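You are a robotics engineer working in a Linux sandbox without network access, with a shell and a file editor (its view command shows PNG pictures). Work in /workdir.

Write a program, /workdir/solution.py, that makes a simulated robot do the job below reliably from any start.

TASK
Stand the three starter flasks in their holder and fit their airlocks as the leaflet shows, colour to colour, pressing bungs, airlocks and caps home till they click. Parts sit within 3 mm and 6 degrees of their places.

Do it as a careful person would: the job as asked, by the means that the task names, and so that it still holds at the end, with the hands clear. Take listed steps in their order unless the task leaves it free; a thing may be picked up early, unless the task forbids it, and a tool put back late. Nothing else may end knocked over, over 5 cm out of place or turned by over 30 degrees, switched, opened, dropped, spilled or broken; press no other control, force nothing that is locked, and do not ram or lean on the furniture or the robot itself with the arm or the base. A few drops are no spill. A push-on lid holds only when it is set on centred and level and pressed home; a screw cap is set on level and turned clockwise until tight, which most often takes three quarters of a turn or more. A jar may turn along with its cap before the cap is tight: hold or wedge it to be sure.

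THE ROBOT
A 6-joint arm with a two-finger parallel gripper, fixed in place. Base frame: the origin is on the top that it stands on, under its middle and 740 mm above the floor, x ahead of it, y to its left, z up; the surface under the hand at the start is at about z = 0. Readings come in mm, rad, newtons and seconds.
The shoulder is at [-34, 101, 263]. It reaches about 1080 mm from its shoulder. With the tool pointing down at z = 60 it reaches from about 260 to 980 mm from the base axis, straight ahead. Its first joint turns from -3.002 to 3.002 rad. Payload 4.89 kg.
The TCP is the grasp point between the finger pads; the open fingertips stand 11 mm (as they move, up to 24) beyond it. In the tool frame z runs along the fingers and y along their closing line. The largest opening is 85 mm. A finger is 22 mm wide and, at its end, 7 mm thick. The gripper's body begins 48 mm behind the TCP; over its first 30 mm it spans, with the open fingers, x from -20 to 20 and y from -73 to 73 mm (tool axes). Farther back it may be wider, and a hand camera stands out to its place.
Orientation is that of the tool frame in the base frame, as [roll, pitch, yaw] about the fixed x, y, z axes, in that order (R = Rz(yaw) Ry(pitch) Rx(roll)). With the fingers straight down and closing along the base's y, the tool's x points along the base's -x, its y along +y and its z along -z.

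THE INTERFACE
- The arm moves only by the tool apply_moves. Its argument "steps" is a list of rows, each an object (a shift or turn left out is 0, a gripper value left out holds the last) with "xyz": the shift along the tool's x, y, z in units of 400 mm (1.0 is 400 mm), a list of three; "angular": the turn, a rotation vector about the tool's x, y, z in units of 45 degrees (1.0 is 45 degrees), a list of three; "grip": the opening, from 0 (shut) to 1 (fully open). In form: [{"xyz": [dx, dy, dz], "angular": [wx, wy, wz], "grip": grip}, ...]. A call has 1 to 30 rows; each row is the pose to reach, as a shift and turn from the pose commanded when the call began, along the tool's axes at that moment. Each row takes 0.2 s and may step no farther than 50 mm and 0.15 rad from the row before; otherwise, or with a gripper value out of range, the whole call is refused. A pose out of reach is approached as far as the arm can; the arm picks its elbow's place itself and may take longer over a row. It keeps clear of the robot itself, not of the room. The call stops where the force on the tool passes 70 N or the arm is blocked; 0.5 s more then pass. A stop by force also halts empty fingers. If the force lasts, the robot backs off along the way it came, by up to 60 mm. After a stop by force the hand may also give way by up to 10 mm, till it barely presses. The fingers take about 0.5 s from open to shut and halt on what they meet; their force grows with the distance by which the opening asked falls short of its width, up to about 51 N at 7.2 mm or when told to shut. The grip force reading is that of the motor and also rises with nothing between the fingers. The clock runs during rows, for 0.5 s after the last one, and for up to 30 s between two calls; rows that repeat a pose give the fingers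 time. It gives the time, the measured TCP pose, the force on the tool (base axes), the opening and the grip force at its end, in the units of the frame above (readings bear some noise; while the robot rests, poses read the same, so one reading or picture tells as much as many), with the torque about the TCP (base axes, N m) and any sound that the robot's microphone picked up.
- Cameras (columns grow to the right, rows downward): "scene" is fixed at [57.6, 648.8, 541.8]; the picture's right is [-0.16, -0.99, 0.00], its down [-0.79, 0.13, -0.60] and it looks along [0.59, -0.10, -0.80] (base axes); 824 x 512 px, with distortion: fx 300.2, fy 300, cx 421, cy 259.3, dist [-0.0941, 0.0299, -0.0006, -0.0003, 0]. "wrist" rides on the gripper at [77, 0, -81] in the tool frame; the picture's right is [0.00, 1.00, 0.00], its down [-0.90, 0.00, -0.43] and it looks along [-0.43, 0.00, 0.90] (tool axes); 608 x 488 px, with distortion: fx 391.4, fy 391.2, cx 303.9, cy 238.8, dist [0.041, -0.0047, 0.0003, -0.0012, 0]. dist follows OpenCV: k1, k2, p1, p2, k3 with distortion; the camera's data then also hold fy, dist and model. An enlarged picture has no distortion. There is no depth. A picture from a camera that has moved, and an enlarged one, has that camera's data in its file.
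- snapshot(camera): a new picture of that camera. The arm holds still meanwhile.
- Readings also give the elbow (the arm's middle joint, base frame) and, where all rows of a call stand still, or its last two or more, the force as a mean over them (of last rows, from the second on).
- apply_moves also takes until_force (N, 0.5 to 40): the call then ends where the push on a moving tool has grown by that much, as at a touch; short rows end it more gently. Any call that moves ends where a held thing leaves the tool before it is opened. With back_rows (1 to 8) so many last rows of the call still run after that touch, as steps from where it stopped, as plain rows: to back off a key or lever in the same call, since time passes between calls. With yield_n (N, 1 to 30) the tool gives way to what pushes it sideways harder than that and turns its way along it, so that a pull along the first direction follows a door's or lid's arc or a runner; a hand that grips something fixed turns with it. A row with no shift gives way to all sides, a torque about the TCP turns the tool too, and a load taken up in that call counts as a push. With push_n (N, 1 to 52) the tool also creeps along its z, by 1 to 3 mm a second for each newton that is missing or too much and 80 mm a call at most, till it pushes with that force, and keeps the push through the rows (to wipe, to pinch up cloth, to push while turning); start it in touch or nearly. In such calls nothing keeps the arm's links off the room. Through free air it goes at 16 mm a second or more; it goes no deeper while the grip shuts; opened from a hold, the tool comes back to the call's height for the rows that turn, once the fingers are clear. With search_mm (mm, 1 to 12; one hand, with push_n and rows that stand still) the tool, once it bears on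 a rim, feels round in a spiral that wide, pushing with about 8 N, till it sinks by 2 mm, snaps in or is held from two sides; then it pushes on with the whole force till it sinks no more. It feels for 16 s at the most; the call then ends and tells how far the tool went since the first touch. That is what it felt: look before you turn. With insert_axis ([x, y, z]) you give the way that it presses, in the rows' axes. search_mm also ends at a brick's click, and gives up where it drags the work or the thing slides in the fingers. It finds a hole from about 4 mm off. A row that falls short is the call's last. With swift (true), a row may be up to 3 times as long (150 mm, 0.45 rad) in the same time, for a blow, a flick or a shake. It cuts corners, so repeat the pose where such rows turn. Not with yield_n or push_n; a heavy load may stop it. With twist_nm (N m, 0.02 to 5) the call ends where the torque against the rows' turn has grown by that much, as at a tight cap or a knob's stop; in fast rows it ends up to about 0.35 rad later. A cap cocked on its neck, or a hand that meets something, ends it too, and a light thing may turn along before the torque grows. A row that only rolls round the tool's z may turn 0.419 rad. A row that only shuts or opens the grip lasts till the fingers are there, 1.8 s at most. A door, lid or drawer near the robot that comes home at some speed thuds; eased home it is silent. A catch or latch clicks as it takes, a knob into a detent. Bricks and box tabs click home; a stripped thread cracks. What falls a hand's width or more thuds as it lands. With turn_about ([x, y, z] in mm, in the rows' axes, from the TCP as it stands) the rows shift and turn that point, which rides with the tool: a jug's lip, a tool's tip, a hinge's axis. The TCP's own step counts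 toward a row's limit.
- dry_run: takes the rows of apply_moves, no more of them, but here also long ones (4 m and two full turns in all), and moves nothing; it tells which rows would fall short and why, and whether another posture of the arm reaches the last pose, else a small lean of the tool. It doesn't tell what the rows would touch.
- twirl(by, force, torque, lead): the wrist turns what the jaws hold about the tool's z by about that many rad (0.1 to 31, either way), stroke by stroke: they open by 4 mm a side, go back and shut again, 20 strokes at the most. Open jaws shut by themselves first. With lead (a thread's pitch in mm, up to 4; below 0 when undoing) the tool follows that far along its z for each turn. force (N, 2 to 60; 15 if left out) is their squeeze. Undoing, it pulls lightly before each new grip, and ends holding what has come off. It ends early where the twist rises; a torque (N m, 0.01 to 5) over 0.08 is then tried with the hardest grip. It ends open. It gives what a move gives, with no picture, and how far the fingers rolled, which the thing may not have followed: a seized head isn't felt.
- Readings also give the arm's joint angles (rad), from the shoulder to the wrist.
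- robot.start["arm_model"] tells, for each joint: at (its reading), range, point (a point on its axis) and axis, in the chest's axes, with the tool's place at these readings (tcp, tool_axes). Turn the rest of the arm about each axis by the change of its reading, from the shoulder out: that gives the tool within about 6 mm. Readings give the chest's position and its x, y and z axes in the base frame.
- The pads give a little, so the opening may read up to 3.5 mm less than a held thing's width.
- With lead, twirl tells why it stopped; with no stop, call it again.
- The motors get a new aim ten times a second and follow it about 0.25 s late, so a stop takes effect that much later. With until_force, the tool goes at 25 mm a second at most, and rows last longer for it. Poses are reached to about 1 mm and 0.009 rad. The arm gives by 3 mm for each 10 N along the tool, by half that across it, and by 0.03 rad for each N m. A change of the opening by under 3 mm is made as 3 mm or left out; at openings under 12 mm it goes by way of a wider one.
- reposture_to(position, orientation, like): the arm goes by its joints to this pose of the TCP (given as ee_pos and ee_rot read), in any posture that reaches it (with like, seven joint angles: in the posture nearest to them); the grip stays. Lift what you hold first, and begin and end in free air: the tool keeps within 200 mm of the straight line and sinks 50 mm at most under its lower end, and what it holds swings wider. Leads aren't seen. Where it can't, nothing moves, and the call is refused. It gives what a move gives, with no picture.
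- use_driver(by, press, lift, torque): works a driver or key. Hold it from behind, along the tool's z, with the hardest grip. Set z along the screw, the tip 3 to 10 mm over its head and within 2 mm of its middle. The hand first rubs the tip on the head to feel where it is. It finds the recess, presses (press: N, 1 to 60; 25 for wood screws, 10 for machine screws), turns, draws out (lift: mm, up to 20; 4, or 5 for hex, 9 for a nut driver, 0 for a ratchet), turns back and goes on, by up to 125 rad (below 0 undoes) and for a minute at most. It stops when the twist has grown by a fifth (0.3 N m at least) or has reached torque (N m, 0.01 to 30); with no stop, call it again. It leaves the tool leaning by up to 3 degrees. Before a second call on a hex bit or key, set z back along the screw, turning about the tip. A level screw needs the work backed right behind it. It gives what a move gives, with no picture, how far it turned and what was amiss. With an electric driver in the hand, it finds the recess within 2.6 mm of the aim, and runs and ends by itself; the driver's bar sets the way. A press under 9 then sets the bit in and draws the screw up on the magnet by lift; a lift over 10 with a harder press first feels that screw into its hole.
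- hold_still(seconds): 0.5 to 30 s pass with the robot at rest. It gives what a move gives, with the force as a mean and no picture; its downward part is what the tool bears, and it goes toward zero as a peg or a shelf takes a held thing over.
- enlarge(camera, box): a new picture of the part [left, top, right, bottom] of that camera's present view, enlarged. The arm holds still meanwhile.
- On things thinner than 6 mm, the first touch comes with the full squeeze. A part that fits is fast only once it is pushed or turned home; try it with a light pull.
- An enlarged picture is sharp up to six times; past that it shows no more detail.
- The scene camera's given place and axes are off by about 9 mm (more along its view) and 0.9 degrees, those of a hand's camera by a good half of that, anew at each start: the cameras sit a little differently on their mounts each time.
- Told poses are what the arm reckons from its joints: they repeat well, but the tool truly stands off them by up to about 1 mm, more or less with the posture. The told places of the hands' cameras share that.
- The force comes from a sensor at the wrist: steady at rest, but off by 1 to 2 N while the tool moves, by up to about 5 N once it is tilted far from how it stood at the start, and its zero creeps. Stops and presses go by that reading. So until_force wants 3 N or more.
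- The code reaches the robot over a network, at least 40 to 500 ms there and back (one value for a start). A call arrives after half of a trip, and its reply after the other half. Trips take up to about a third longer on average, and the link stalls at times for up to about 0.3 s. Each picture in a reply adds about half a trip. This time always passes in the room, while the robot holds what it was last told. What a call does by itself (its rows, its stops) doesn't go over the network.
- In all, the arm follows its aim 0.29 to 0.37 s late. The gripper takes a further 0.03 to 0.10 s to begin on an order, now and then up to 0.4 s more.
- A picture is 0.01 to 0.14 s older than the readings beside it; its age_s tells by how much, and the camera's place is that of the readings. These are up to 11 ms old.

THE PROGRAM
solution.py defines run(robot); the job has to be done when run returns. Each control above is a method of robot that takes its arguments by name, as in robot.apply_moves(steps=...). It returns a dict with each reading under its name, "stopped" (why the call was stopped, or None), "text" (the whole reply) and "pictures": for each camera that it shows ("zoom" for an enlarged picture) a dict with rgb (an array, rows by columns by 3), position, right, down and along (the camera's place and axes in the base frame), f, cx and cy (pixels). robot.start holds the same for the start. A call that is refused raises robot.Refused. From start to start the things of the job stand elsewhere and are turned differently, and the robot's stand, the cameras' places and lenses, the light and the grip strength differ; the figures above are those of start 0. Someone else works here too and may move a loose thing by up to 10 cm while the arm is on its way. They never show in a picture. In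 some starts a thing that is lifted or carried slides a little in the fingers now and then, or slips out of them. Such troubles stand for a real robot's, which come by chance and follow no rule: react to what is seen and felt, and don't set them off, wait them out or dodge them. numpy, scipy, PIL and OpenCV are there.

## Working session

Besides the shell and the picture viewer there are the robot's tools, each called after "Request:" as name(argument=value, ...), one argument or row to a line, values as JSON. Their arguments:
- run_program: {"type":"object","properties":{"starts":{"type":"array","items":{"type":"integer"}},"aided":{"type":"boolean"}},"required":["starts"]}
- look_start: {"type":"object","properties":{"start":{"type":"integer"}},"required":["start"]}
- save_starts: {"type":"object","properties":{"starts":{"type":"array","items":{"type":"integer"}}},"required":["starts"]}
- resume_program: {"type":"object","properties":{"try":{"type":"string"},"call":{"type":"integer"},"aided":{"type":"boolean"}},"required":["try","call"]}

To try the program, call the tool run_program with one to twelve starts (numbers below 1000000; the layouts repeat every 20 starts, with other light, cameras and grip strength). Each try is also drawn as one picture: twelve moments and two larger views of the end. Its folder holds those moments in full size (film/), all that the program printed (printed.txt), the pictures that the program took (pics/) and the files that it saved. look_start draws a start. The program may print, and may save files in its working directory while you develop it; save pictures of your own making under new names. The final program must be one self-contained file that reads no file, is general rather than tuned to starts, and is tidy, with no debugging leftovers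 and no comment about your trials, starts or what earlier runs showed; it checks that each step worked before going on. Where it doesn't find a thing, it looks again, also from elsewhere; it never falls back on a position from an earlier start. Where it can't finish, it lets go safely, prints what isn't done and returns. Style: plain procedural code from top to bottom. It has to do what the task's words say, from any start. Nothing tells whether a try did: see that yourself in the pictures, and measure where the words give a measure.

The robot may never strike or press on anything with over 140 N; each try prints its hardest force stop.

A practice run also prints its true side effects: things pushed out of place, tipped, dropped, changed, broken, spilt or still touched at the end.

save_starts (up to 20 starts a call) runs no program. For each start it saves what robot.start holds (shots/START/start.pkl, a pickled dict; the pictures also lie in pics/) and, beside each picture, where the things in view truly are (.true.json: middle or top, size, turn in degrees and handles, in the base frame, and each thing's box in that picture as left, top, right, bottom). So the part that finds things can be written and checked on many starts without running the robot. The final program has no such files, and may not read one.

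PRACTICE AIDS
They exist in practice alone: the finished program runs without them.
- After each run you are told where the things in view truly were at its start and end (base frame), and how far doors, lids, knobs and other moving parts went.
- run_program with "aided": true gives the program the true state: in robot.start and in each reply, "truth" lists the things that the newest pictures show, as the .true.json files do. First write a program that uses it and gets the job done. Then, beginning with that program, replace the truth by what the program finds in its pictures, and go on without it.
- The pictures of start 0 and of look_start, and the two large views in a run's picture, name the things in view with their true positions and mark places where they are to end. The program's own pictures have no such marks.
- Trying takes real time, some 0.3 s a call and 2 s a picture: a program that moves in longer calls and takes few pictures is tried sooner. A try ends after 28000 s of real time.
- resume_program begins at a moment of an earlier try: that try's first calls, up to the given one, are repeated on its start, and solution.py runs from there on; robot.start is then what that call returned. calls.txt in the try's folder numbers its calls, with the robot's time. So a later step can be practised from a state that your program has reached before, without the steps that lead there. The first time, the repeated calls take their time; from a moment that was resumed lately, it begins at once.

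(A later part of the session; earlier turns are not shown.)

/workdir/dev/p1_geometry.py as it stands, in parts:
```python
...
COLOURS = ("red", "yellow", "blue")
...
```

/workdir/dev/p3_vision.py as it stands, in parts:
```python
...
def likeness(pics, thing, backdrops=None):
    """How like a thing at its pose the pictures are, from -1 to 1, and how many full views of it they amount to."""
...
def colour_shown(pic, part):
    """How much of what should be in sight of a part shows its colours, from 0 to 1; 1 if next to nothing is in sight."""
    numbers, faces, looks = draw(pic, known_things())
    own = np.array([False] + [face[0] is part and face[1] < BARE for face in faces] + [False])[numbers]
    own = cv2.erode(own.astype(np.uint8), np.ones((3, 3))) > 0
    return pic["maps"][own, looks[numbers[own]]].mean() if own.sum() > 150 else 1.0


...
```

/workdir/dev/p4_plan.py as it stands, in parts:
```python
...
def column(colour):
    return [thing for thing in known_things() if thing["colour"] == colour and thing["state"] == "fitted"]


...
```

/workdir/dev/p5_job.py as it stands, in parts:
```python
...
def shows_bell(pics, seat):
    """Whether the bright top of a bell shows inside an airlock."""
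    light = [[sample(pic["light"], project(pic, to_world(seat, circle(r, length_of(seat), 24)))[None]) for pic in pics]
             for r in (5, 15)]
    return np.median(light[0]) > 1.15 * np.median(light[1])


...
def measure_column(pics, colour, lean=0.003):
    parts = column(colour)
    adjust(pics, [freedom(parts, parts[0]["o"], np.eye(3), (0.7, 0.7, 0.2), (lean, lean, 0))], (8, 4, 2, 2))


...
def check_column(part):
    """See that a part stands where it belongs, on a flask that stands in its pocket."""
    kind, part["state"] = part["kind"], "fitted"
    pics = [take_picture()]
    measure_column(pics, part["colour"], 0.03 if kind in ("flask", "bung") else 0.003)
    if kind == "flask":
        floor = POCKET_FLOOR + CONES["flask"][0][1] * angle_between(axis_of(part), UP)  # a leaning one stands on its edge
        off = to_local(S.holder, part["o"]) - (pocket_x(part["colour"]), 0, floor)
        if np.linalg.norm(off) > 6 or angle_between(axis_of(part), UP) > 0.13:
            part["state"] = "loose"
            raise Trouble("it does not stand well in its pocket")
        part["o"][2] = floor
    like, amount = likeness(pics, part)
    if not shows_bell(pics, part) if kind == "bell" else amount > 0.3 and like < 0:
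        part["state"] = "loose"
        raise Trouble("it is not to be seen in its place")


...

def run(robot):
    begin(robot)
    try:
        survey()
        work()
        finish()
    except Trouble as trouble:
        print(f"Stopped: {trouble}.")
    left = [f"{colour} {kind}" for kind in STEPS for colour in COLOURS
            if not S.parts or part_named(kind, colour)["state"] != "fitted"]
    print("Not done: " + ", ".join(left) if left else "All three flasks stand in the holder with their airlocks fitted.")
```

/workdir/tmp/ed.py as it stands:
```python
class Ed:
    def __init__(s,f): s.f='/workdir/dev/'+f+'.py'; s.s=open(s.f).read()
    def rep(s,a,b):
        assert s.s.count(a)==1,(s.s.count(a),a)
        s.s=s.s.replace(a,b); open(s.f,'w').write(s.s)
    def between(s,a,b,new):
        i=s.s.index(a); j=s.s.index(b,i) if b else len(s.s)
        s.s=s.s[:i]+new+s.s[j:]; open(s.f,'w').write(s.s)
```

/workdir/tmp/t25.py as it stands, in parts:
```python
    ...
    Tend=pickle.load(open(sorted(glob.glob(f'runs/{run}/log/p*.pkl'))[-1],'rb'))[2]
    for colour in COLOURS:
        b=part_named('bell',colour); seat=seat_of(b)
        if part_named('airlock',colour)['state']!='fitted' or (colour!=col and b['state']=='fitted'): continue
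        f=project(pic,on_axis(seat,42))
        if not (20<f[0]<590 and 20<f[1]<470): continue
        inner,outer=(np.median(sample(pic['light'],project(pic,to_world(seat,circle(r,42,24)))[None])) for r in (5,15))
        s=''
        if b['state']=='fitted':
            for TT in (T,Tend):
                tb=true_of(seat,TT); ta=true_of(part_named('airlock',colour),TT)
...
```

View /workdir/tmp/a.png

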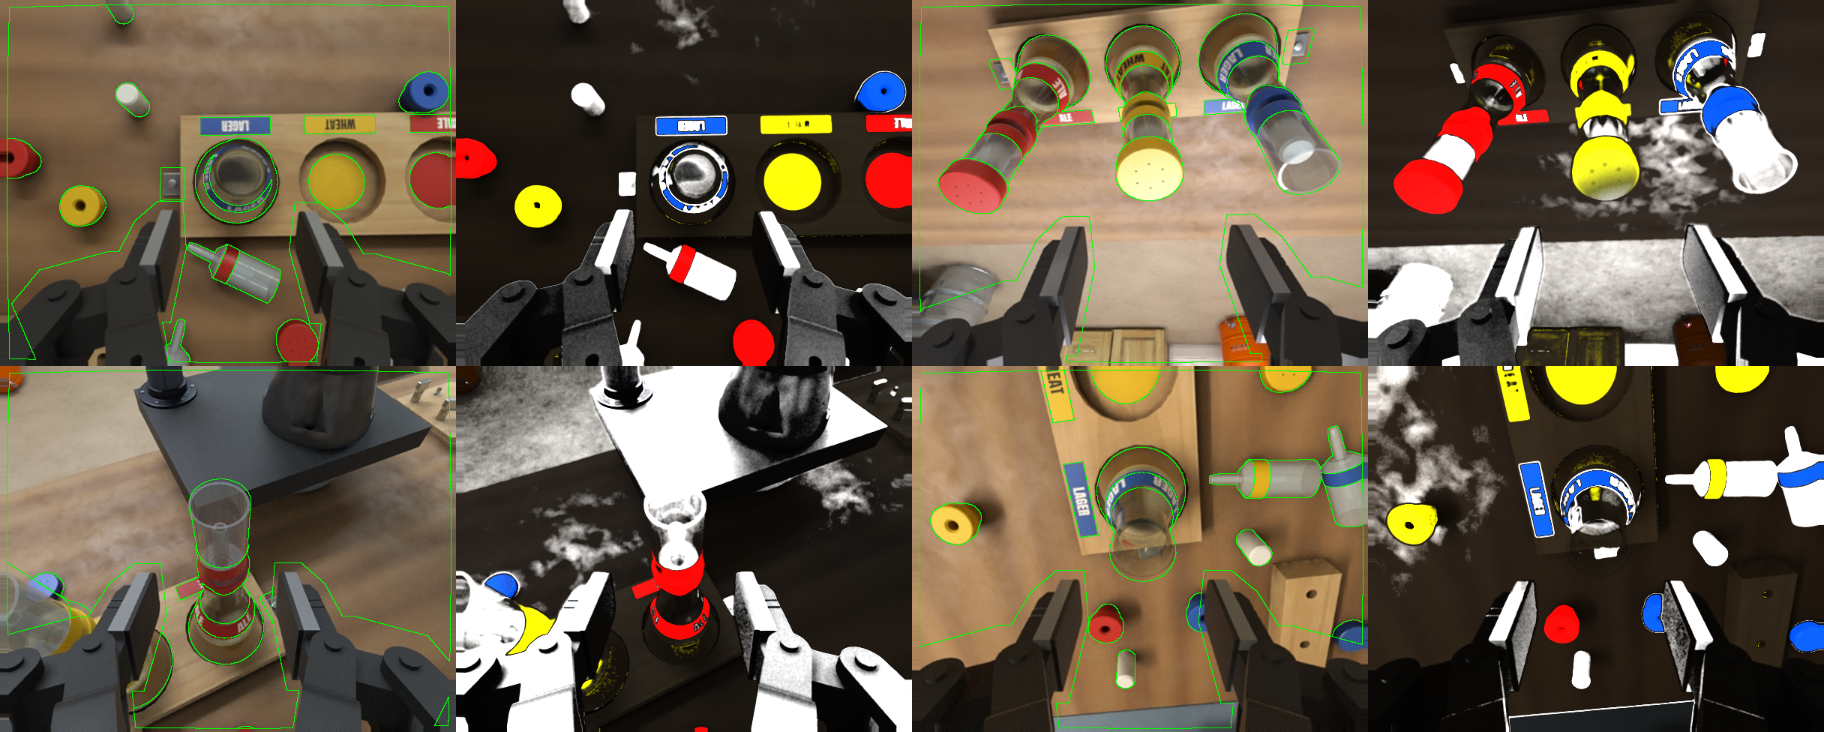

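```bash
cd /workdir; python - <<'E'
exec(open('tmp/ed.py').read())
e=Ed('p5_job')
e.rep("""    like, amount = likeness(pics, part)
    if not shows_bell(pics, part) if kind == "bell" else amount > 0.3 and like < 0:
""","""    if not (shows_bell(pics, part) if kind == "bell" else colour_shown(pics[0], part) > 0.2):
""")
e.between("""    for colour in COLOURS:
        if pics and column(colour):""","def run(robot):","""    for colour in COLOURS:
        if pics and column(colour):
            measure_column(pics, colour)
            top = max(column(colour), key=lambda part: part["o"][2])
            if colour_shown(pics[0], top) < 0.2:
                top["state"] = "lost"


""")
E
cat tmp/t25.py; cat tmp/b1.py | head -30; cat dev/x_exp.py
```

```text
exec(open('/workdir/tmp/lib.py').read())
loads,checks=pickle.load(open('tmp/bench.pkl','rb'))
import glob
for run,c,kind,col in checks:
    if kind!='bell': continue
    pic,T=load_pic(run,c)
    Tend=pickle.load(open(sorted(glob.glob(f'runs/{run}/log/p*.pkl'))[-1],'rb'))[2]
    for colour in COLOURS:
        b=part_named('bell',colour); seat=seat_of(b)
        if part_named('airlock',colour)['state']!='fitted' or (colour!=col and b['state']=='fitted'): continue
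        f=project(pic,on_axis(seat,42))
        if not (20<f[0]<590 and 20<f[1]<470): continue
        inner,outer=(np.median(sample(pic['light'],project(pic,to_world(seat,circle(r,42,24)))[None])) for r in (5,15))
        s=''
        if b['state']=='fitted':
            for TT in (T,Tend):
                tb=true_of(seat,TT); ta=true_of(part_named('airlock',colour),TT)
                if tb and ta:
                    d=(np.array(tb['centre'])-ta['centre']-8*axis_of(seat))@S.holder['R']; s+=f" off {d.round(1)} tilt {tb['tilt']}/{ta['tilt']}"
        print(run,c,colour,b['state'],'ratio %.2f'%(inner/outer),s)
# collect first in-hand pictures and column checks
exec(open('/workdir/tmp/lib.py').read())
import glob
loads=[];checks=[]
for run in ['031_start0','033_start0']+[f'039_start{s}' for s in (20,21,23,24,25,26)]:
    prev=None; asides=0; nf=0
    for f in sorted(glob.glob(f'runs/{run}/log/p*.pkl')):
        raw,st,T=pickle.load(open(f,'rb')); c=int(f[-8:-4])
        h=st['held']
        if h is not None and prev is None:
            vars(S).update(st)
            over=np.linalg.norm((to_local(S.holder,h['o'])-(pocket_x(h['colour']),0,0))[:2])<25 and h['o'][2]>40
            if not over: asides+=1
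            if over or asides<6: loads.append((run,c,over))
        n=sum(p['state']=='fitted' for p in st['parts'])
        if h is None and prev is not None and n>nf: checks.append((run,c,prev['kind'],prev['colour']))
        nf=n
        prev=h
pickle.dump((loads,checks),open('tmp/bench.pkl','wb')); print(len(loads),len(checks))

def experiment():
    np.set_printoptions(precision=2)
    part = part_named('flask', 'yellow')
    pick_up(part, [seat_of(part)])
    seat, place = carry(part, seat_of(part))
    bring(seat, 21)
    rest = S.force
    narrow = S.holder['R'] @ level(0.72)
    home = S.aim_p, S.aim_R
    for k in range(14):
        bring(seat, 20, -6, until_force=5)
        out = [to_local(S.holder, on_axis(part, 125))]
        push_with(15, UP, rest); push_with(25, UP, rest)
        out.append(to_local(S.holder, on_axis(part, 125)))
        slide(S.aim_p - 3.5 * narrow)
        out.append(to_local(S.holder, on_axis(part, 125)))
        F = (S.force - rest) @ S.holder['R']
        push_with(3, UP, rest); push_with(1, UP, rest)
        out.append(to_local(S.holder, on_axis(part, 125)))
        set_opening(45)
        pics = [take_picture()]
        S.held, grasp = None, S.grasp
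        adjust(pics, [freedom([part], part['o'], np.eye(3), (1.5, 1.5, 0.5), (0.03, 0.03, 0))], (6, 3, 2, 2))
        t = true_of(part)
        print(k, t['yaw'], *[o[:] for o in out], 'F', F.round(), 'mid', to_local(S.holder, middle_of(part)), 'true', to_local(S.holder, np.array(t['centre'])).round(), t['tilt'])
        set_opening(0)
        S.held = part
        S.grasp.update(o=(part["o"] - S.p) @ S.R, R=S.R.T @ part["R"])
        slide(S.aim_p + 21 * axis_of(seat))
        T = turn(np.radians(3.5) * axis_of(part))
        slide(part['o'] + T @ (S.aim_p - part['o']), T @ S.aim_R)
        look_at_load(part, seat)
        bring(seat, 21)
```

```bash
cd /workdir; ls; wc -l dev/*; cat build.sh
```

```text
build.sh
dev
pics
runs
shots
solution.py
start0
tmp
   79 dev/base0.py
  104 dev/dev.py
   20 dev/e1.py
   44 dev/e2.py
   19 dev/e3.py
  281 dev/p1_geometry.py
  178 dev/p2_motion.py
  520 dev/p3_vision.py
  170 dev/p4_plan.py
  483 dev/p5_job.py
   38 dev/survey0.py
   34 dev/x_exp.py
   36 dev/x_shapes.py
    3 dev/x_survey.py
 2009 total
#!/bin/bash
# build.sh            -> final program
# build.sh V [RESUME] [EXTRA] -> with development hooks
cd /workdir
cat dev/p1_geometry.py dev/p2_motion.py dev/p3_vision.py dev/p4_plan.py dev/p5_job.py > solution.py
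if [ -n "$1" ]; then
  echo -e "\nVERBOSE = $1\nRESUME = '$2'" >> solution.py
  cat dev/dev.py >> solution.py
  if [ -n "$3" ]; then cat $3 >> solution.py; fi
fi
python -c "import ast;ast.parse(open('solution.py').read())"
```

```bash
cd /workdir; cat dev/p1_geometry.py
```

```text
"""Stand three flasks in their holder, then fit bungs, airlocks, bells and caps, colour to colour.

Lengths are in mm, angles in rad, forces in N. A thing is a dict with its kind, its colour and its
pose: "o" is the middle of its lower end and "R" its axes, of which z runs up through it.
"""
import types

import cv2
import numpy as np
from scipy.sparse.csgraph import dijkstra
from scipy.spatial.transform import Rotation

S = types.SimpleNamespace()  # what is known of the robot and the bench
UP = np.array([0.0, 0.0, 1.0])
COLOURS = ("red", "yellow", "blue")


class Trouble(Exception):
    """A step did not work."""


# ---------------------------------------------------------------- shapes of the things

# Each part is a stack of cones: (lower height, its radius, upper height, its radius, how it looks).
CONES = {
    "flask": [(0, 36, 10, 42.5, "glass"), (10, 42.5, 59.5, 29.45, "glass"), (59.5, 29.45, 81.6, 22.95, "colour"),
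              (81.6, 22.95, 103, 17, "glass"), (103, 17, 140, 18.5, "glass")],
    "bung": [(0, 12.3, 6.8, 14.55, "colour"), (6.8, 14.55, 21, 14.55, "colour"), (21, 19.5, 31, 19.5, "colour"),
             (31, 19.5, 32, 18.5, "colour")],
    "airlock": [(0, 3.45, 8, 4.65, "grey"), (8, 4.65, 28, 4.65, "grey"), (28, 9.6, 35, 17, "grey"),
                (35, 17.65, 48.8, 17.65, "colour"), (48.8, 17.05, 94, 17.05, "grey")],
    "bell": [(0, 11, 40, 11, "grey"), (40, 11, 42, 9, "grey")],
    "cap": [(0, 20.2, 11, 20.2, "colour"), (11, 20.2, 12, 19.2, "colour")],
}
# The outline that the hand keeps clear of: (heights, radii).
OUTLINE = {
    "flask": ((0, 8, 14, 103, 140), (36, 42.5, 42.5, 19, 19)),
    "bung": ((0, 18, 32), (14, 19.5, 19.5)),
    "airlock": ((0, 25, 33, 94), (4.5, 5, 17, 17)),
    "bell": ((0, 42), (11, 11)),
    "cap": ((0, 12), (20.2, 20.2)),
}
PITCH, POCKET_FLOOR, HOLDER_TOP = 108.0, 6.0, 22.0
STAND_SIZE = np.array([184.0, 56.0, 36.0])
LEAFLET_WIDTH, LEAFLET_LENGTH, LEAFLET_LEAN = 420.0, 297.0, 0.47
# The holder's x runs from red to blue and its y toward the wall. The arm stays short of the wall
# and above the gear that stands at both ends of the bench: boxes as (low corner, high corner).
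WALL = 440.0
BENCH_GEAR = [((470, -30, 0), (640, 160, 106)), ((640, -20, 0), (1300, 440, 275)),
              ((-1100, -360, 0), (-600, 0, 250))]
UNSEEN = [((-420, -350, 0), (640, 440, 150)), ((-340, 240, 0), (300, 440, 275))]  # until it has been looked at
WORK_AREA = ((-470.0, -350.0), (520.0, 420.0))


def unit(v):
    return v / np.linalg.norm(v, axis=-1, keepdims=True)


def turn(rotation_vector):
    return Rotation.from_rotvec(rotation_vector).as_matrix()


def turn_vector(R):
    return Rotation.from_matrix(R).as_rotvec()


def angle_between(a, b):
    return np.arccos(np.clip(np.sum(unit(a) * unit(b), -1), -1, 1))


def align(a, b):
    """The smallest turn that takes direction a to direction b."""
    normal = np.cross(a, b)
    if np.linalg.norm(normal) < 1e-9:
        normal = np.cross(a, [0.6, 0.48, 0.64])
    return turn(unit(normal) * angle_between(a, b))


def level(yaw):
    return np.array([np.cos(yaw), np.sin(yaw), 0.0])


def new_thing(kind, colour, o, R):
    return {"kind": kind, "colour": colour, "o": np.array(o, float), "R": R, "state": "loose"}


def known_things():
    """All things whose place is known, but for the bells that are inside their airlocks."""
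    return [S.holder] + S.fixtures + [part for part in S.parts if part["state"] != "lost"
                                      and (part["kind"], part["state"]) != ("bell", "fitted")]


def name_of(thing):
    return "bell" if thing["kind"] == "bell" else f"{thing['colour']} {thing['kind']}"


def axis_of(thing):
    return thing["R"][:, 2]


def yaw_of(thing):
    return np.arctan2(thing["R"][1, 0], thing["R"][0, 0])


def length_of(thing):
    return OUTLINE[thing["kind"]][0][-1]


def on_axis(thing, height):
    return thing["o"] + height * axis_of(thing)


def middle_of(thing):
    return on_axis(thing, length_of(thing) / 2)


def to_world(thing, points):
    return thing["o"] + np.asarray(points, float) @ thing["R"].T


def to_local(thing, points):
    return (points - thing["o"]) @ thing["R"]


def circle(radius, height, count):
    a = np.arange(count) * 2 * np.pi / count
    return np.stack([radius * np.cos(a), radius * np.sin(a), np.full(count, float(height))], 1)


def pocket_x(colour):
    return (COLOURS.index(colour) - 1) * PITCH


def box_distance(points, low, high):
    d = np.maximum(np.asarray(low) - points, points - np.asarray(high))
    return np.linalg.norm(np.maximum(d, 0), axis=-1) + np.minimum(d.max(-1), 0)


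def distance_to(thing, points):
    """About how far the points lie outside a thing."""
    p = to_local(thing, points)
    if thing["kind"] == "holder":
        block = box_distance(p, (-163, -69, -20), (163, 55, HOLDER_TOP))
        brackets = box_distance(p, (-185, -20, -20), (185, 20, 12))
        across = np.hypot(p[..., 0] - PITCH * np.clip(np.round(p[..., 0] / PITCH), -1, 1), p[..., 1])
        return np.maximum(np.minimum(block, brackets), np.minimum(41 - across, p[..., 2] - POCKET_FLOOR))
    if thing["kind"] == "stand":
        return box_distance(p, STAND_SIZE * (-0.5, -0.5, -1), STAND_SIZE * (0.5, 0.5, 1))
    if thing["kind"] == "leaflet":
        block = box_distance(p, (-LEAFLET_WIDTH / 2 - 4, -6, -20), (LEAFLET_WIDTH / 2 + 4, 200, 270))
        return np.maximum(block, p[..., 2] * np.sin(LEAFLET_LEAN) - p[..., 1] * np.cos(LEAFLET_LEAN) - 6)
    heights, radii = OUTLINE[thing["kind"]]
    out = np.hypot(p[..., 0], p[..., 1]) - np.interp(p[..., 2], heights, radii)
    beyond = np.maximum(-p[..., 2], p[..., 2] - heights[-1])
    return np.hypot(np.maximum(out, 0), np.maximum(beyond, 0)) + np.minimum(np.maximum(out, beyond), 0)


def skin(thing):
    """Points on a part's surface, in its own axes."""
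    heights, radii = OUTLINE[thing["kind"]]
    levels = np.union1d(heights, np.arange(0, heights[-1], 24))
    return np.vstack([circle(np.interp(h, heights, radii), h, 12) for h in levels])


# ---------------------------------------------------------------- the arm

SHOULDER = np.array([60.0, 0.0, 263.0])
UPPER_ARM, FOREARM, SIDE_OFFSET, WRIST_OFFSET, TOOL_LENGTH = 425.0, 392.0, 134.0, 100.0, 242.0
JOINT_LOW = np.array([-2.9, -1.6, 0.16, -1.1, 0.35, -2.98])
JOINT_HIGH = np.array([2.9, 1.9, 2.8, 4.7, 2.79, 2.98])
# Balls that cover the links: (along the upper arm, along the forearm, sideways, along the wrist, radius).
ARM_BALLS = np.array(
    [(x, 0, 138, 0, 56) for x in range(85, 426, 68)]
    + [(425, 0, n, 0, 58) for n in (50, 95)]
    + [(425, x, 7, 0, 46) for x in range(0, 393, 49)]
    + [(425, 392, n, 0, 44) for n in (50, 95)]
    + [(425, 392, 134, u, 44) for u in (20, 60, 100)], float)


def arm_axes(q):
    """For rows of joint angles: the directions of the links, the TCP and the tool's axes."""
    base, shoulder, elbow, pitch, swing, roll = (q[:, i:i + 1] for i in range(6))
    ahead = np.hstack([np.cos(base), np.sin(base), 0 * base])
    side = np.cross(UP, ahead)
    upper = np.sin(shoulder) * ahead + np.cos(shoulder) * UP
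    fore = np.sin(shoulder + elbow) * ahead + np.cos(shoulder + elbow) * UP
    wrist = np.cos(shoulder + elbow - pitch) * ahead - np.sin(shoulder + elbow - pitch) * UP
    z = np.cos(swing) * side + np.sin(swing) * np.cross(side, wrist)
    x = -wrist * np.cos(roll) - np.cross(z, wrist) * np.sin(roll)
    p = SHOULDER + UPPER_ARM * upper + FOREARM * fore + SIDE_OFFSET * side + WRIST_OFFSET * wrist + TOOL_LENGTH * z
    return np.stack([upper, fore, side, wrist], 1), p, np.stack([x, np.cross(z, x), z], -1)


def joints_for(p, R):
    """Joint angles for rows of tool poses, with the elbow up; NaN where a pose is out of reach."""
    x, z = R[..., 0], R[..., 2]
    w = p - TOOL_LENGTH * z - SHOULDER
    with np.errstate(invalid="ignore"):
        base = np.arctan2(w[..., 1], w[..., 0]) - np.arcsin(SIDE_OFFSET / np.hypot(w[..., 0], w[..., 1]))
        ahead = np.stack([np.cos(base), np.sin(base), 0 * base], -1)
        dip = np.arctan2(-np.sum(z * ahead, -1), -z[..., 2])
        wrist = np.cos(dip)[..., None] * ahead - np.sin(dip)[..., None] * UP
        out, up = np.sum((w - WRIST_OFFSET * wrist) * ahead, -1), (w - WRIST_OFFSET * wrist)[..., 2]
        elbow = np.arccos((out ** 2 + up ** 2 - UPPER_ARM ** 2 - FOREARM ** 2) / (2 * UPPER_ARM * FOREARM))
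        shoulder = np.arctan2(out, up) - np.arctan2(FOREARM * np.sin(elbow), UPPER_ARM + FOREARM * np.cos(elbow))
        swing = np.arccos(np.sum(z * np.cross(UP, ahead), -1))
    roll = np.arctan2(np.sum(np.cross(x, wrist) * z, -1), -np.sum(wrist * x, -1))
    q = np.stack([base, shoulder, elbow, shoulder + elbow - dip, swing, roll], -1)
    centre = (JOINT_LOW + JOINT_HIGH) / 2
    return (q - centre + np.pi) % (2 * np.pi) - np.pi + centre


def in_range(q):
    return np.all((q >= JOINT_LOW) & (q <= JOINT_HIGH), -1)


def elbow_room(q):
    """For rows of joint angles: how much nearer to the wall the elbow, which stands out sideways, may come.

    The arm is mounted so that it can always turn while its upper arm stands upright."""
    housing = to_local(S.holder, SHOULDER + (UPPER_ARM, 0, 188, 0) @ arm_axes(q)[0])
    return max(WALL - S.doubt - 66, to_local(S.holder, SHOULDER)[1] + 189) - housing[:, 1]


def fingertip(opening):
    """How far the fingertips stand beyond the TCP."""
    return np.interp(opening, (0, 20, 30, 41, 60, 85), (23.7, 24, 23.3, 22.2, 18.6, 11))


def hand_balls(opening):
    """Balls that cover the hand, as (x, y, z, radius) in the tool's axes; the 24 of the fingers come first."""
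    y, z = opening / 2, fingertip(opening)
    fingers = [(x * (11 - r), side * (y + r), z - back, r) for side in (-1, 1) for x in (-1, 0, 1)
               for back, r in ((3, 3.2), (9, 5.6), (19, 6.8), (31, 7))]
    links = [(x, side * (y + out), z - back, r) for side in (-1, 1) for x in (-7, 7)
             for out, back, r in ((11, 42, 11), (19, 54, 13))]
    knuckles = [(x, side * 44, depth, 19) for side in (-1, 1) for x in (-4, 4) for depth in (-62, -92)]
    body = [(0, 0, -72, 26), (0, 0, -105, 41), (0, 0, -140, 43), (0, 0, -175, 44), (0, 0, -215, 44),
            (82, 0, -92, 28), (50, 0, -110, 24), (-36, 0, -88, 22), (-36, 0, -104, 22)]
    return np.array(fingers + links + knuckles + body, float)


def clearance(q, opening, held=None, touching=()):
    """For rows of joint angles: how far the fingers and their load stay from all that they aren't meant to be
    touching, and how far the rest of the arm stays from everything."""
    links, p, R = arm_axes(q)
    hand = hand_balls(opening)
    fine = 24
    if held is not None:
        points = to_world(held, skin(held))
        hand = np.vstack([np.c_[points, np.zeros(len(points))], hand])
        fine += len(points)
    hand_points = p[:, None] + hand[:, :3] @ R.transpose(0, 2, 1)
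    arm_points = SHOULDER + ARM_BALLS[:, :4] @ links
    points = np.concatenate([hand_points, arm_points], 1)
    radii = np.r_[hand[:, 3], ARM_BALLS[:, 4]]

    # Gaps count several times over where the hand has to come close: to the table, and to what it handles.
    bench = to_local(S.holder, points)
    d = points[..., 2] - radii
    d[:, :fine] = 4 * d[:, :fine] + 2
    d = np.minimum(d, WALL - S.doubt - bench[..., 1] - radii)
    for low, high in S.keep_out:
        d = np.minimum(d, box_distance(bench, low, high) - radii)
    foot = np.maximum(np.hypot(points[..., 0], points[..., 1]) - 155, points[..., 2] - 70)
    plate = box_distance(points, (-135, -215, 67), (152, 132, 102))
    mast = np.hypot(points[..., 0] + 90, points[..., 1] + 170) - 35
    d = np.minimum(d, np.minimum.reduce([foot, plate, mast]) - radii)
    for thing in known_things():
        if thing is not S.held:
            handled = any(thing is other for other in touching)
            near = points[..., 2] - radii < (330 if thing["kind"] == "leaflet" else thing["o"][2] + 200)
            near[:, :fine] &= not handled
            gaps = distance_to(thing, points[near]) - radii[np.nonzero(near)[1]]
            d[near] = np.minimum(d[near], gaps * (3 if handled and thing["kind"] in CONES else 1))

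    own = np.r_[:fine:5, fine:len(hand)]
    gaps = np.linalg.norm(hand_points[:, own, None] - arm_points[:, None, :16], axis=-1)
    gaps = (gaps - hand[own, 3, None] - ARM_BALLS[:16, 4]).min((1, 2))
    pedestal = (np.hypot(hand_points[..., 0] - SHOULDER[0], hand_points[..., 1]) - 75 - hand[:, 3]).min(1)
    return d[:, :fine].min(1), np.minimum.reduce([d[:, fine:].min(1), gaps - 6, pedestal])
```

```bash
cd /workdir; cat dev/p2_motion.py
```

```text
# ---------------------------------------------------------------- moving

ROW_MM, ROW_RAD = 47.0, 0.14
JOINT_LEVER = np.array([800.0, 700.0, 520.0, 330.0, 330.0, 260.0])
TRAVEL_MARGIN = 18.0


def set_pose(p, R):
    S.p, S.R = p, R
    if S.held is not None:
        S.held["o"], S.held["R"] = p + R @ S.grasp["o"], R @ S.grasp["R"]


def note(reply):
    """Keep a reply's readings."""
    S.reply = reply
    set_pose(np.array(reply["ee_pos"], float), Rotation.from_euler("xyz", reply["ee_rot"]).as_matrix())
    S.force = np.array(reply["wrist_force"], float)
    S.width = reply["grip_width"]
    S.clicked = S.clicked or any(sound in str(reply.get("heard")) for sound in ("snap", "click"))


def send(poses, **options):
    """Take the tool through the poses; False if it was stopped or fell short."""
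    for first in range(0, len(poses), 30):
        batch = poses[first:first + 30]
        rows = [{"xyz": (S.aim_R.T @ (p - S.aim_p) / 400).tolist(),
                 "angular": (turn_vector(S.aim_R.T @ R) / (np.pi / 4)).tolist(),
                 "grip": S.opening / 85} for p, R in batch]
        try:
            note(S.robot.apply_moves(steps=rows, **options))
        except S.robot.Refused as refusal:
            raise Trouble(f"a move was refused ({refusal})")
        S.aim_p, S.aim_R = batch[-1]
        if S.reply["stopped"] or "out of reach" in S.reply["text"]:
            S.aim_p, S.aim_R = S.p, S.R
            return False
    return True


def straight(p0, R0, p1, R1, step):
    """Poses along a straight line, without its first."""
    twist = turn_vector(R1 @ R0.T)
    count = int(max(1, np.ceil(np.linalg.norm(p1 - p0) / step), np.ceil(np.linalg.norm(twist) / ROW_RAD)))
    return [(p0 + s * (p1 - p0), turn(s * twist) @ R0) for s in np.arange(1, count + 1) / count]


def slide(p, R=None, step=25.0, **options):
    """Take the tool's aim straight to a pose."""
    return send(straight(S.aim_p, S.aim_R, p, S.aim_R if R is None else R, step), **options)


def steer(p, R, **options):
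    """Take the tool itself straight to a pose, allowing for how far it now stands off its aim."""
    return slide(p + S.aim_p - S.p, R @ S.R.T @ S.aim_R, **options)


def set_opening(opening):
    S.opening = float(np.clip(opening, 0, 85))
    send([(S.aim_p, S.aim_R)])


def travel_slack(q):
    """For rows of joint angles, by how much the needs of free travel are exceeded: to keep clear of things, to pass
    over the loose ones wherever they may have been moved, to keep a held flask upright and the elbow off the wall."""
    fingers, rest = clearance(q, max(S.width, S.opening), S.grasp)
    _, p, R = arm_axes(q)
    points = hand_balls(S.width)[:, :3] if S.held is None else to_world(S.grasp, skin(S.grasp))
    flasks_about = S.held is None and any(part["kind"] == "flask" and part["state"] != "fitted" for part in S.parts)
    height = p[:, 2] + (R[:, 2] @ points.T).min(1) - (145 if flasks_about else 50)
    upright = 0 * height
    if S.held is not None and S.held["kind"] == "flask":
        upright = 200 * (0.2 - angle_between(R @ axis_of(S.grasp), UP))
    return np.stack([np.minimum(fingers, rest + 4) - TRAVEL_MARGIN, height, upright, elbow_room(q)], 1)


def way_stations(ends, spread, count):
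    """Postures to travel by: above and inside both ends and upright along the wall, or else scattered between them."""
    if count:
        share = S.random.uniform(-0.1, 1.1, (count, 1))
        q = ends[0] + share * (ends[1] - ends[0]) + spread * S.random.normal(size=(count, 6))
        _, p, R = arm_axes(np.clip(q, JOINT_LOW, JOINT_HIGH))
        p[:, 2] = S.random.uniform(min(arm_axes(ends)[1][:, 2]), 480, count)
        if S.held is not None and S.held["kind"] == "flask":
            R = np.array([align(r @ axis_of(S.grasp), UP) @ r for r in R])
    else:
        _, p, R = arm_axes(ends)
        moves = [(up, inward) for up in (0, 35, 80, 140, 220) for inward in (0, 110, 240) if up or inward]
        p = np.vstack([p + up * UP - inward * unit((p - SHOULDER) * (1, 1, 0)) for up, inward in moves])
        upright = ends + ends[:, 1:2] * (0, -1, 1, 0, 0, 0)
        upright[:, 0] = yaw_of(S.holder)
        _, along_wall, axes = arm_axes(upright)
        p, R = np.vstack([p, along_wall]), np.vstack([R] * len(moves) + [axes])
    q = joints_for(p, R)
    q = q[in_range(q)]
    return q[np.all(travel_slack(q) >= np.minimum(travel_slack(ends).min(0), 0), 1)] if len(q) else q


def find_route(start, goal):
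    """Postures that lead clear of everything from start to goal, or None."""
    nodes = ends = np.array([start, goal])
    at_ends = travel_slack(ends) - (1, 3, 3, 1)
    checked = {}

    def is_free(a, b):
        q = np.linspace(nodes[a], nodes[b], int(np.linalg.norm((nodes[a] - nodes[b]) * JOINT_LEVER) / 20) + 3)
        from_ends = np.linalg.norm((q[:, None] - ends) * JOINT_LEVER, axis=-1)
        needed = (at_ends + from_ends[..., None] * (0.08, 0.3, 0.1, 0.01)).min(1)
        return np.all(travel_slack(q) >= np.minimum(needed, 0))

    for spread, count in ((0, 0), (0.25, 60), (0.5, 120), (0.9, 200)):
        nodes = np.vstack([nodes, way_stations(ends, spread, count)])
        cost = np.linalg.norm((nodes[:, None] - nodes) * JOINT_LEVER, axis=-1) + 60
        for (a, b), free in checked.items():
            if not free:
                cost[a, b] = cost[b, a] = 0
        for _ in range(150):
            before = dijkstra(cost, indices=0, return_predecessors=True)[1]
            if before[1] < 0:
                break
            path = [1]
            while path[0] != 0:
                path.insert(0, before[path[0]])
            for a, b in zip(path, path[1:]):
                if (a, b) not in checked:
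                    checked[a, b] = is_free(a, b)
                if not checked[a, b]:
                    cost[a, b] = cost[b, a] = 0
                    break
            else:
                return nodes[path]
    return None


def travel(p, R):
    """Take the tool to a pose in free air, round whatever is in the way."""
    route = find_route(joints_for(S.aim_p, S.aim_R), joints_for(p, R))
    if route is None:
        raise Trouble("no free way for the arm")
    poses = []
    for a, b in zip(route, route[1:]):
        _, points, axes = arm_axes(np.linspace(a, b, 41))
        shifts = np.linalg.norm(np.diff(points, axis=0), axis=1) / ROW_MM
        turns = np.linalg.norm(turn_vector(axes[1:] @ axes[:-1].transpose(0, 2, 1)), axis=1) / ROW_RAD
        effort = np.r_[0, np.cumsum(np.maximum(shifts, turns) + 1e-6)]
        shares = np.interp(np.linspace(0, effort[-1], int(effort[-1] * 1.02) + 2)[1:], effort, np.linspace(0, 1, 41))
        _, points, axes = arm_axes(a + shares[:, None] * (b - a))
        poses += list(zip(points, axes)) + [(points[-1], axes[-1])]
    if not send(poses[:-1]):
        raise Trouble(f"the arm was stopped on its way ({S.reply['stopped'] or 'out of reach'})")
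    if np.linalg.norm(S.p - S.aim_p) > 5 or np.linalg.norm(turn_vector(S.R @ S.aim_R.T)) > 0.03:
        S.aim_p, S.aim_R = S.p, S.R


def viewpoint(target, distance, away_from=()):
    """A tool pose that shows the target to the hand's camera, from steeply above and not from the given directions."""
    tilts, bearings, rolls = np.meshgrid(np.radians([4, 14, 24, 34, 44, 54]), np.arange(12) * np.pi / 6,
                                         np.arange(12) * np.pi / 6)
    tilts, bearings, rolls = tilts.ravel(), bearings.ravel(), rolls.ravel()
    outward = np.stack([np.sin(tilts) * np.cos(bearings), np.sin(tilts) * np.sin(bearings), np.cos(tilts)], 1)
    right = unit(np.cross(outward, np.stack([np.cos(rolls), np.sin(rolls), 0 * rolls], 1)))
    R = np.stack([right, np.cross(-outward, right), -outward], -1) @ turn([-0.1, 0, 0]) @ S.camera_axes
    p = target + distance * outward - R @ S.camera_place
    q = joints_for(p, R)
    cost = np.linalg.norm((q - joints_for(S.aim_p, S.aim_R)) * JOINT_LEVER, axis=1) + 900 * tilts
    for direction in away_from:
        cost += 3000 * np.maximum(0.55 - angle_between(outward, direction), 0)
    possible = in_range(q) & (elbow_room(q) > 8)
    order = [i for i in np.argsort(cost) if possible[i]]
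    for i in order[:300]:
        sight = target + np.arange(70, distance, 15)[:, None] * outward[i]
        blocked = any(distance_to(thing, sight).min() < 12 < distance_to(thing, target)
                      for thing in known_things() if thing is not S.held)
        if not blocked and np.all(travel_slack(q[i:i + 1]) >= (8, 0, 0, 0)):
            return p[i], R[i]
    raise Trouble("no place to look from")
```

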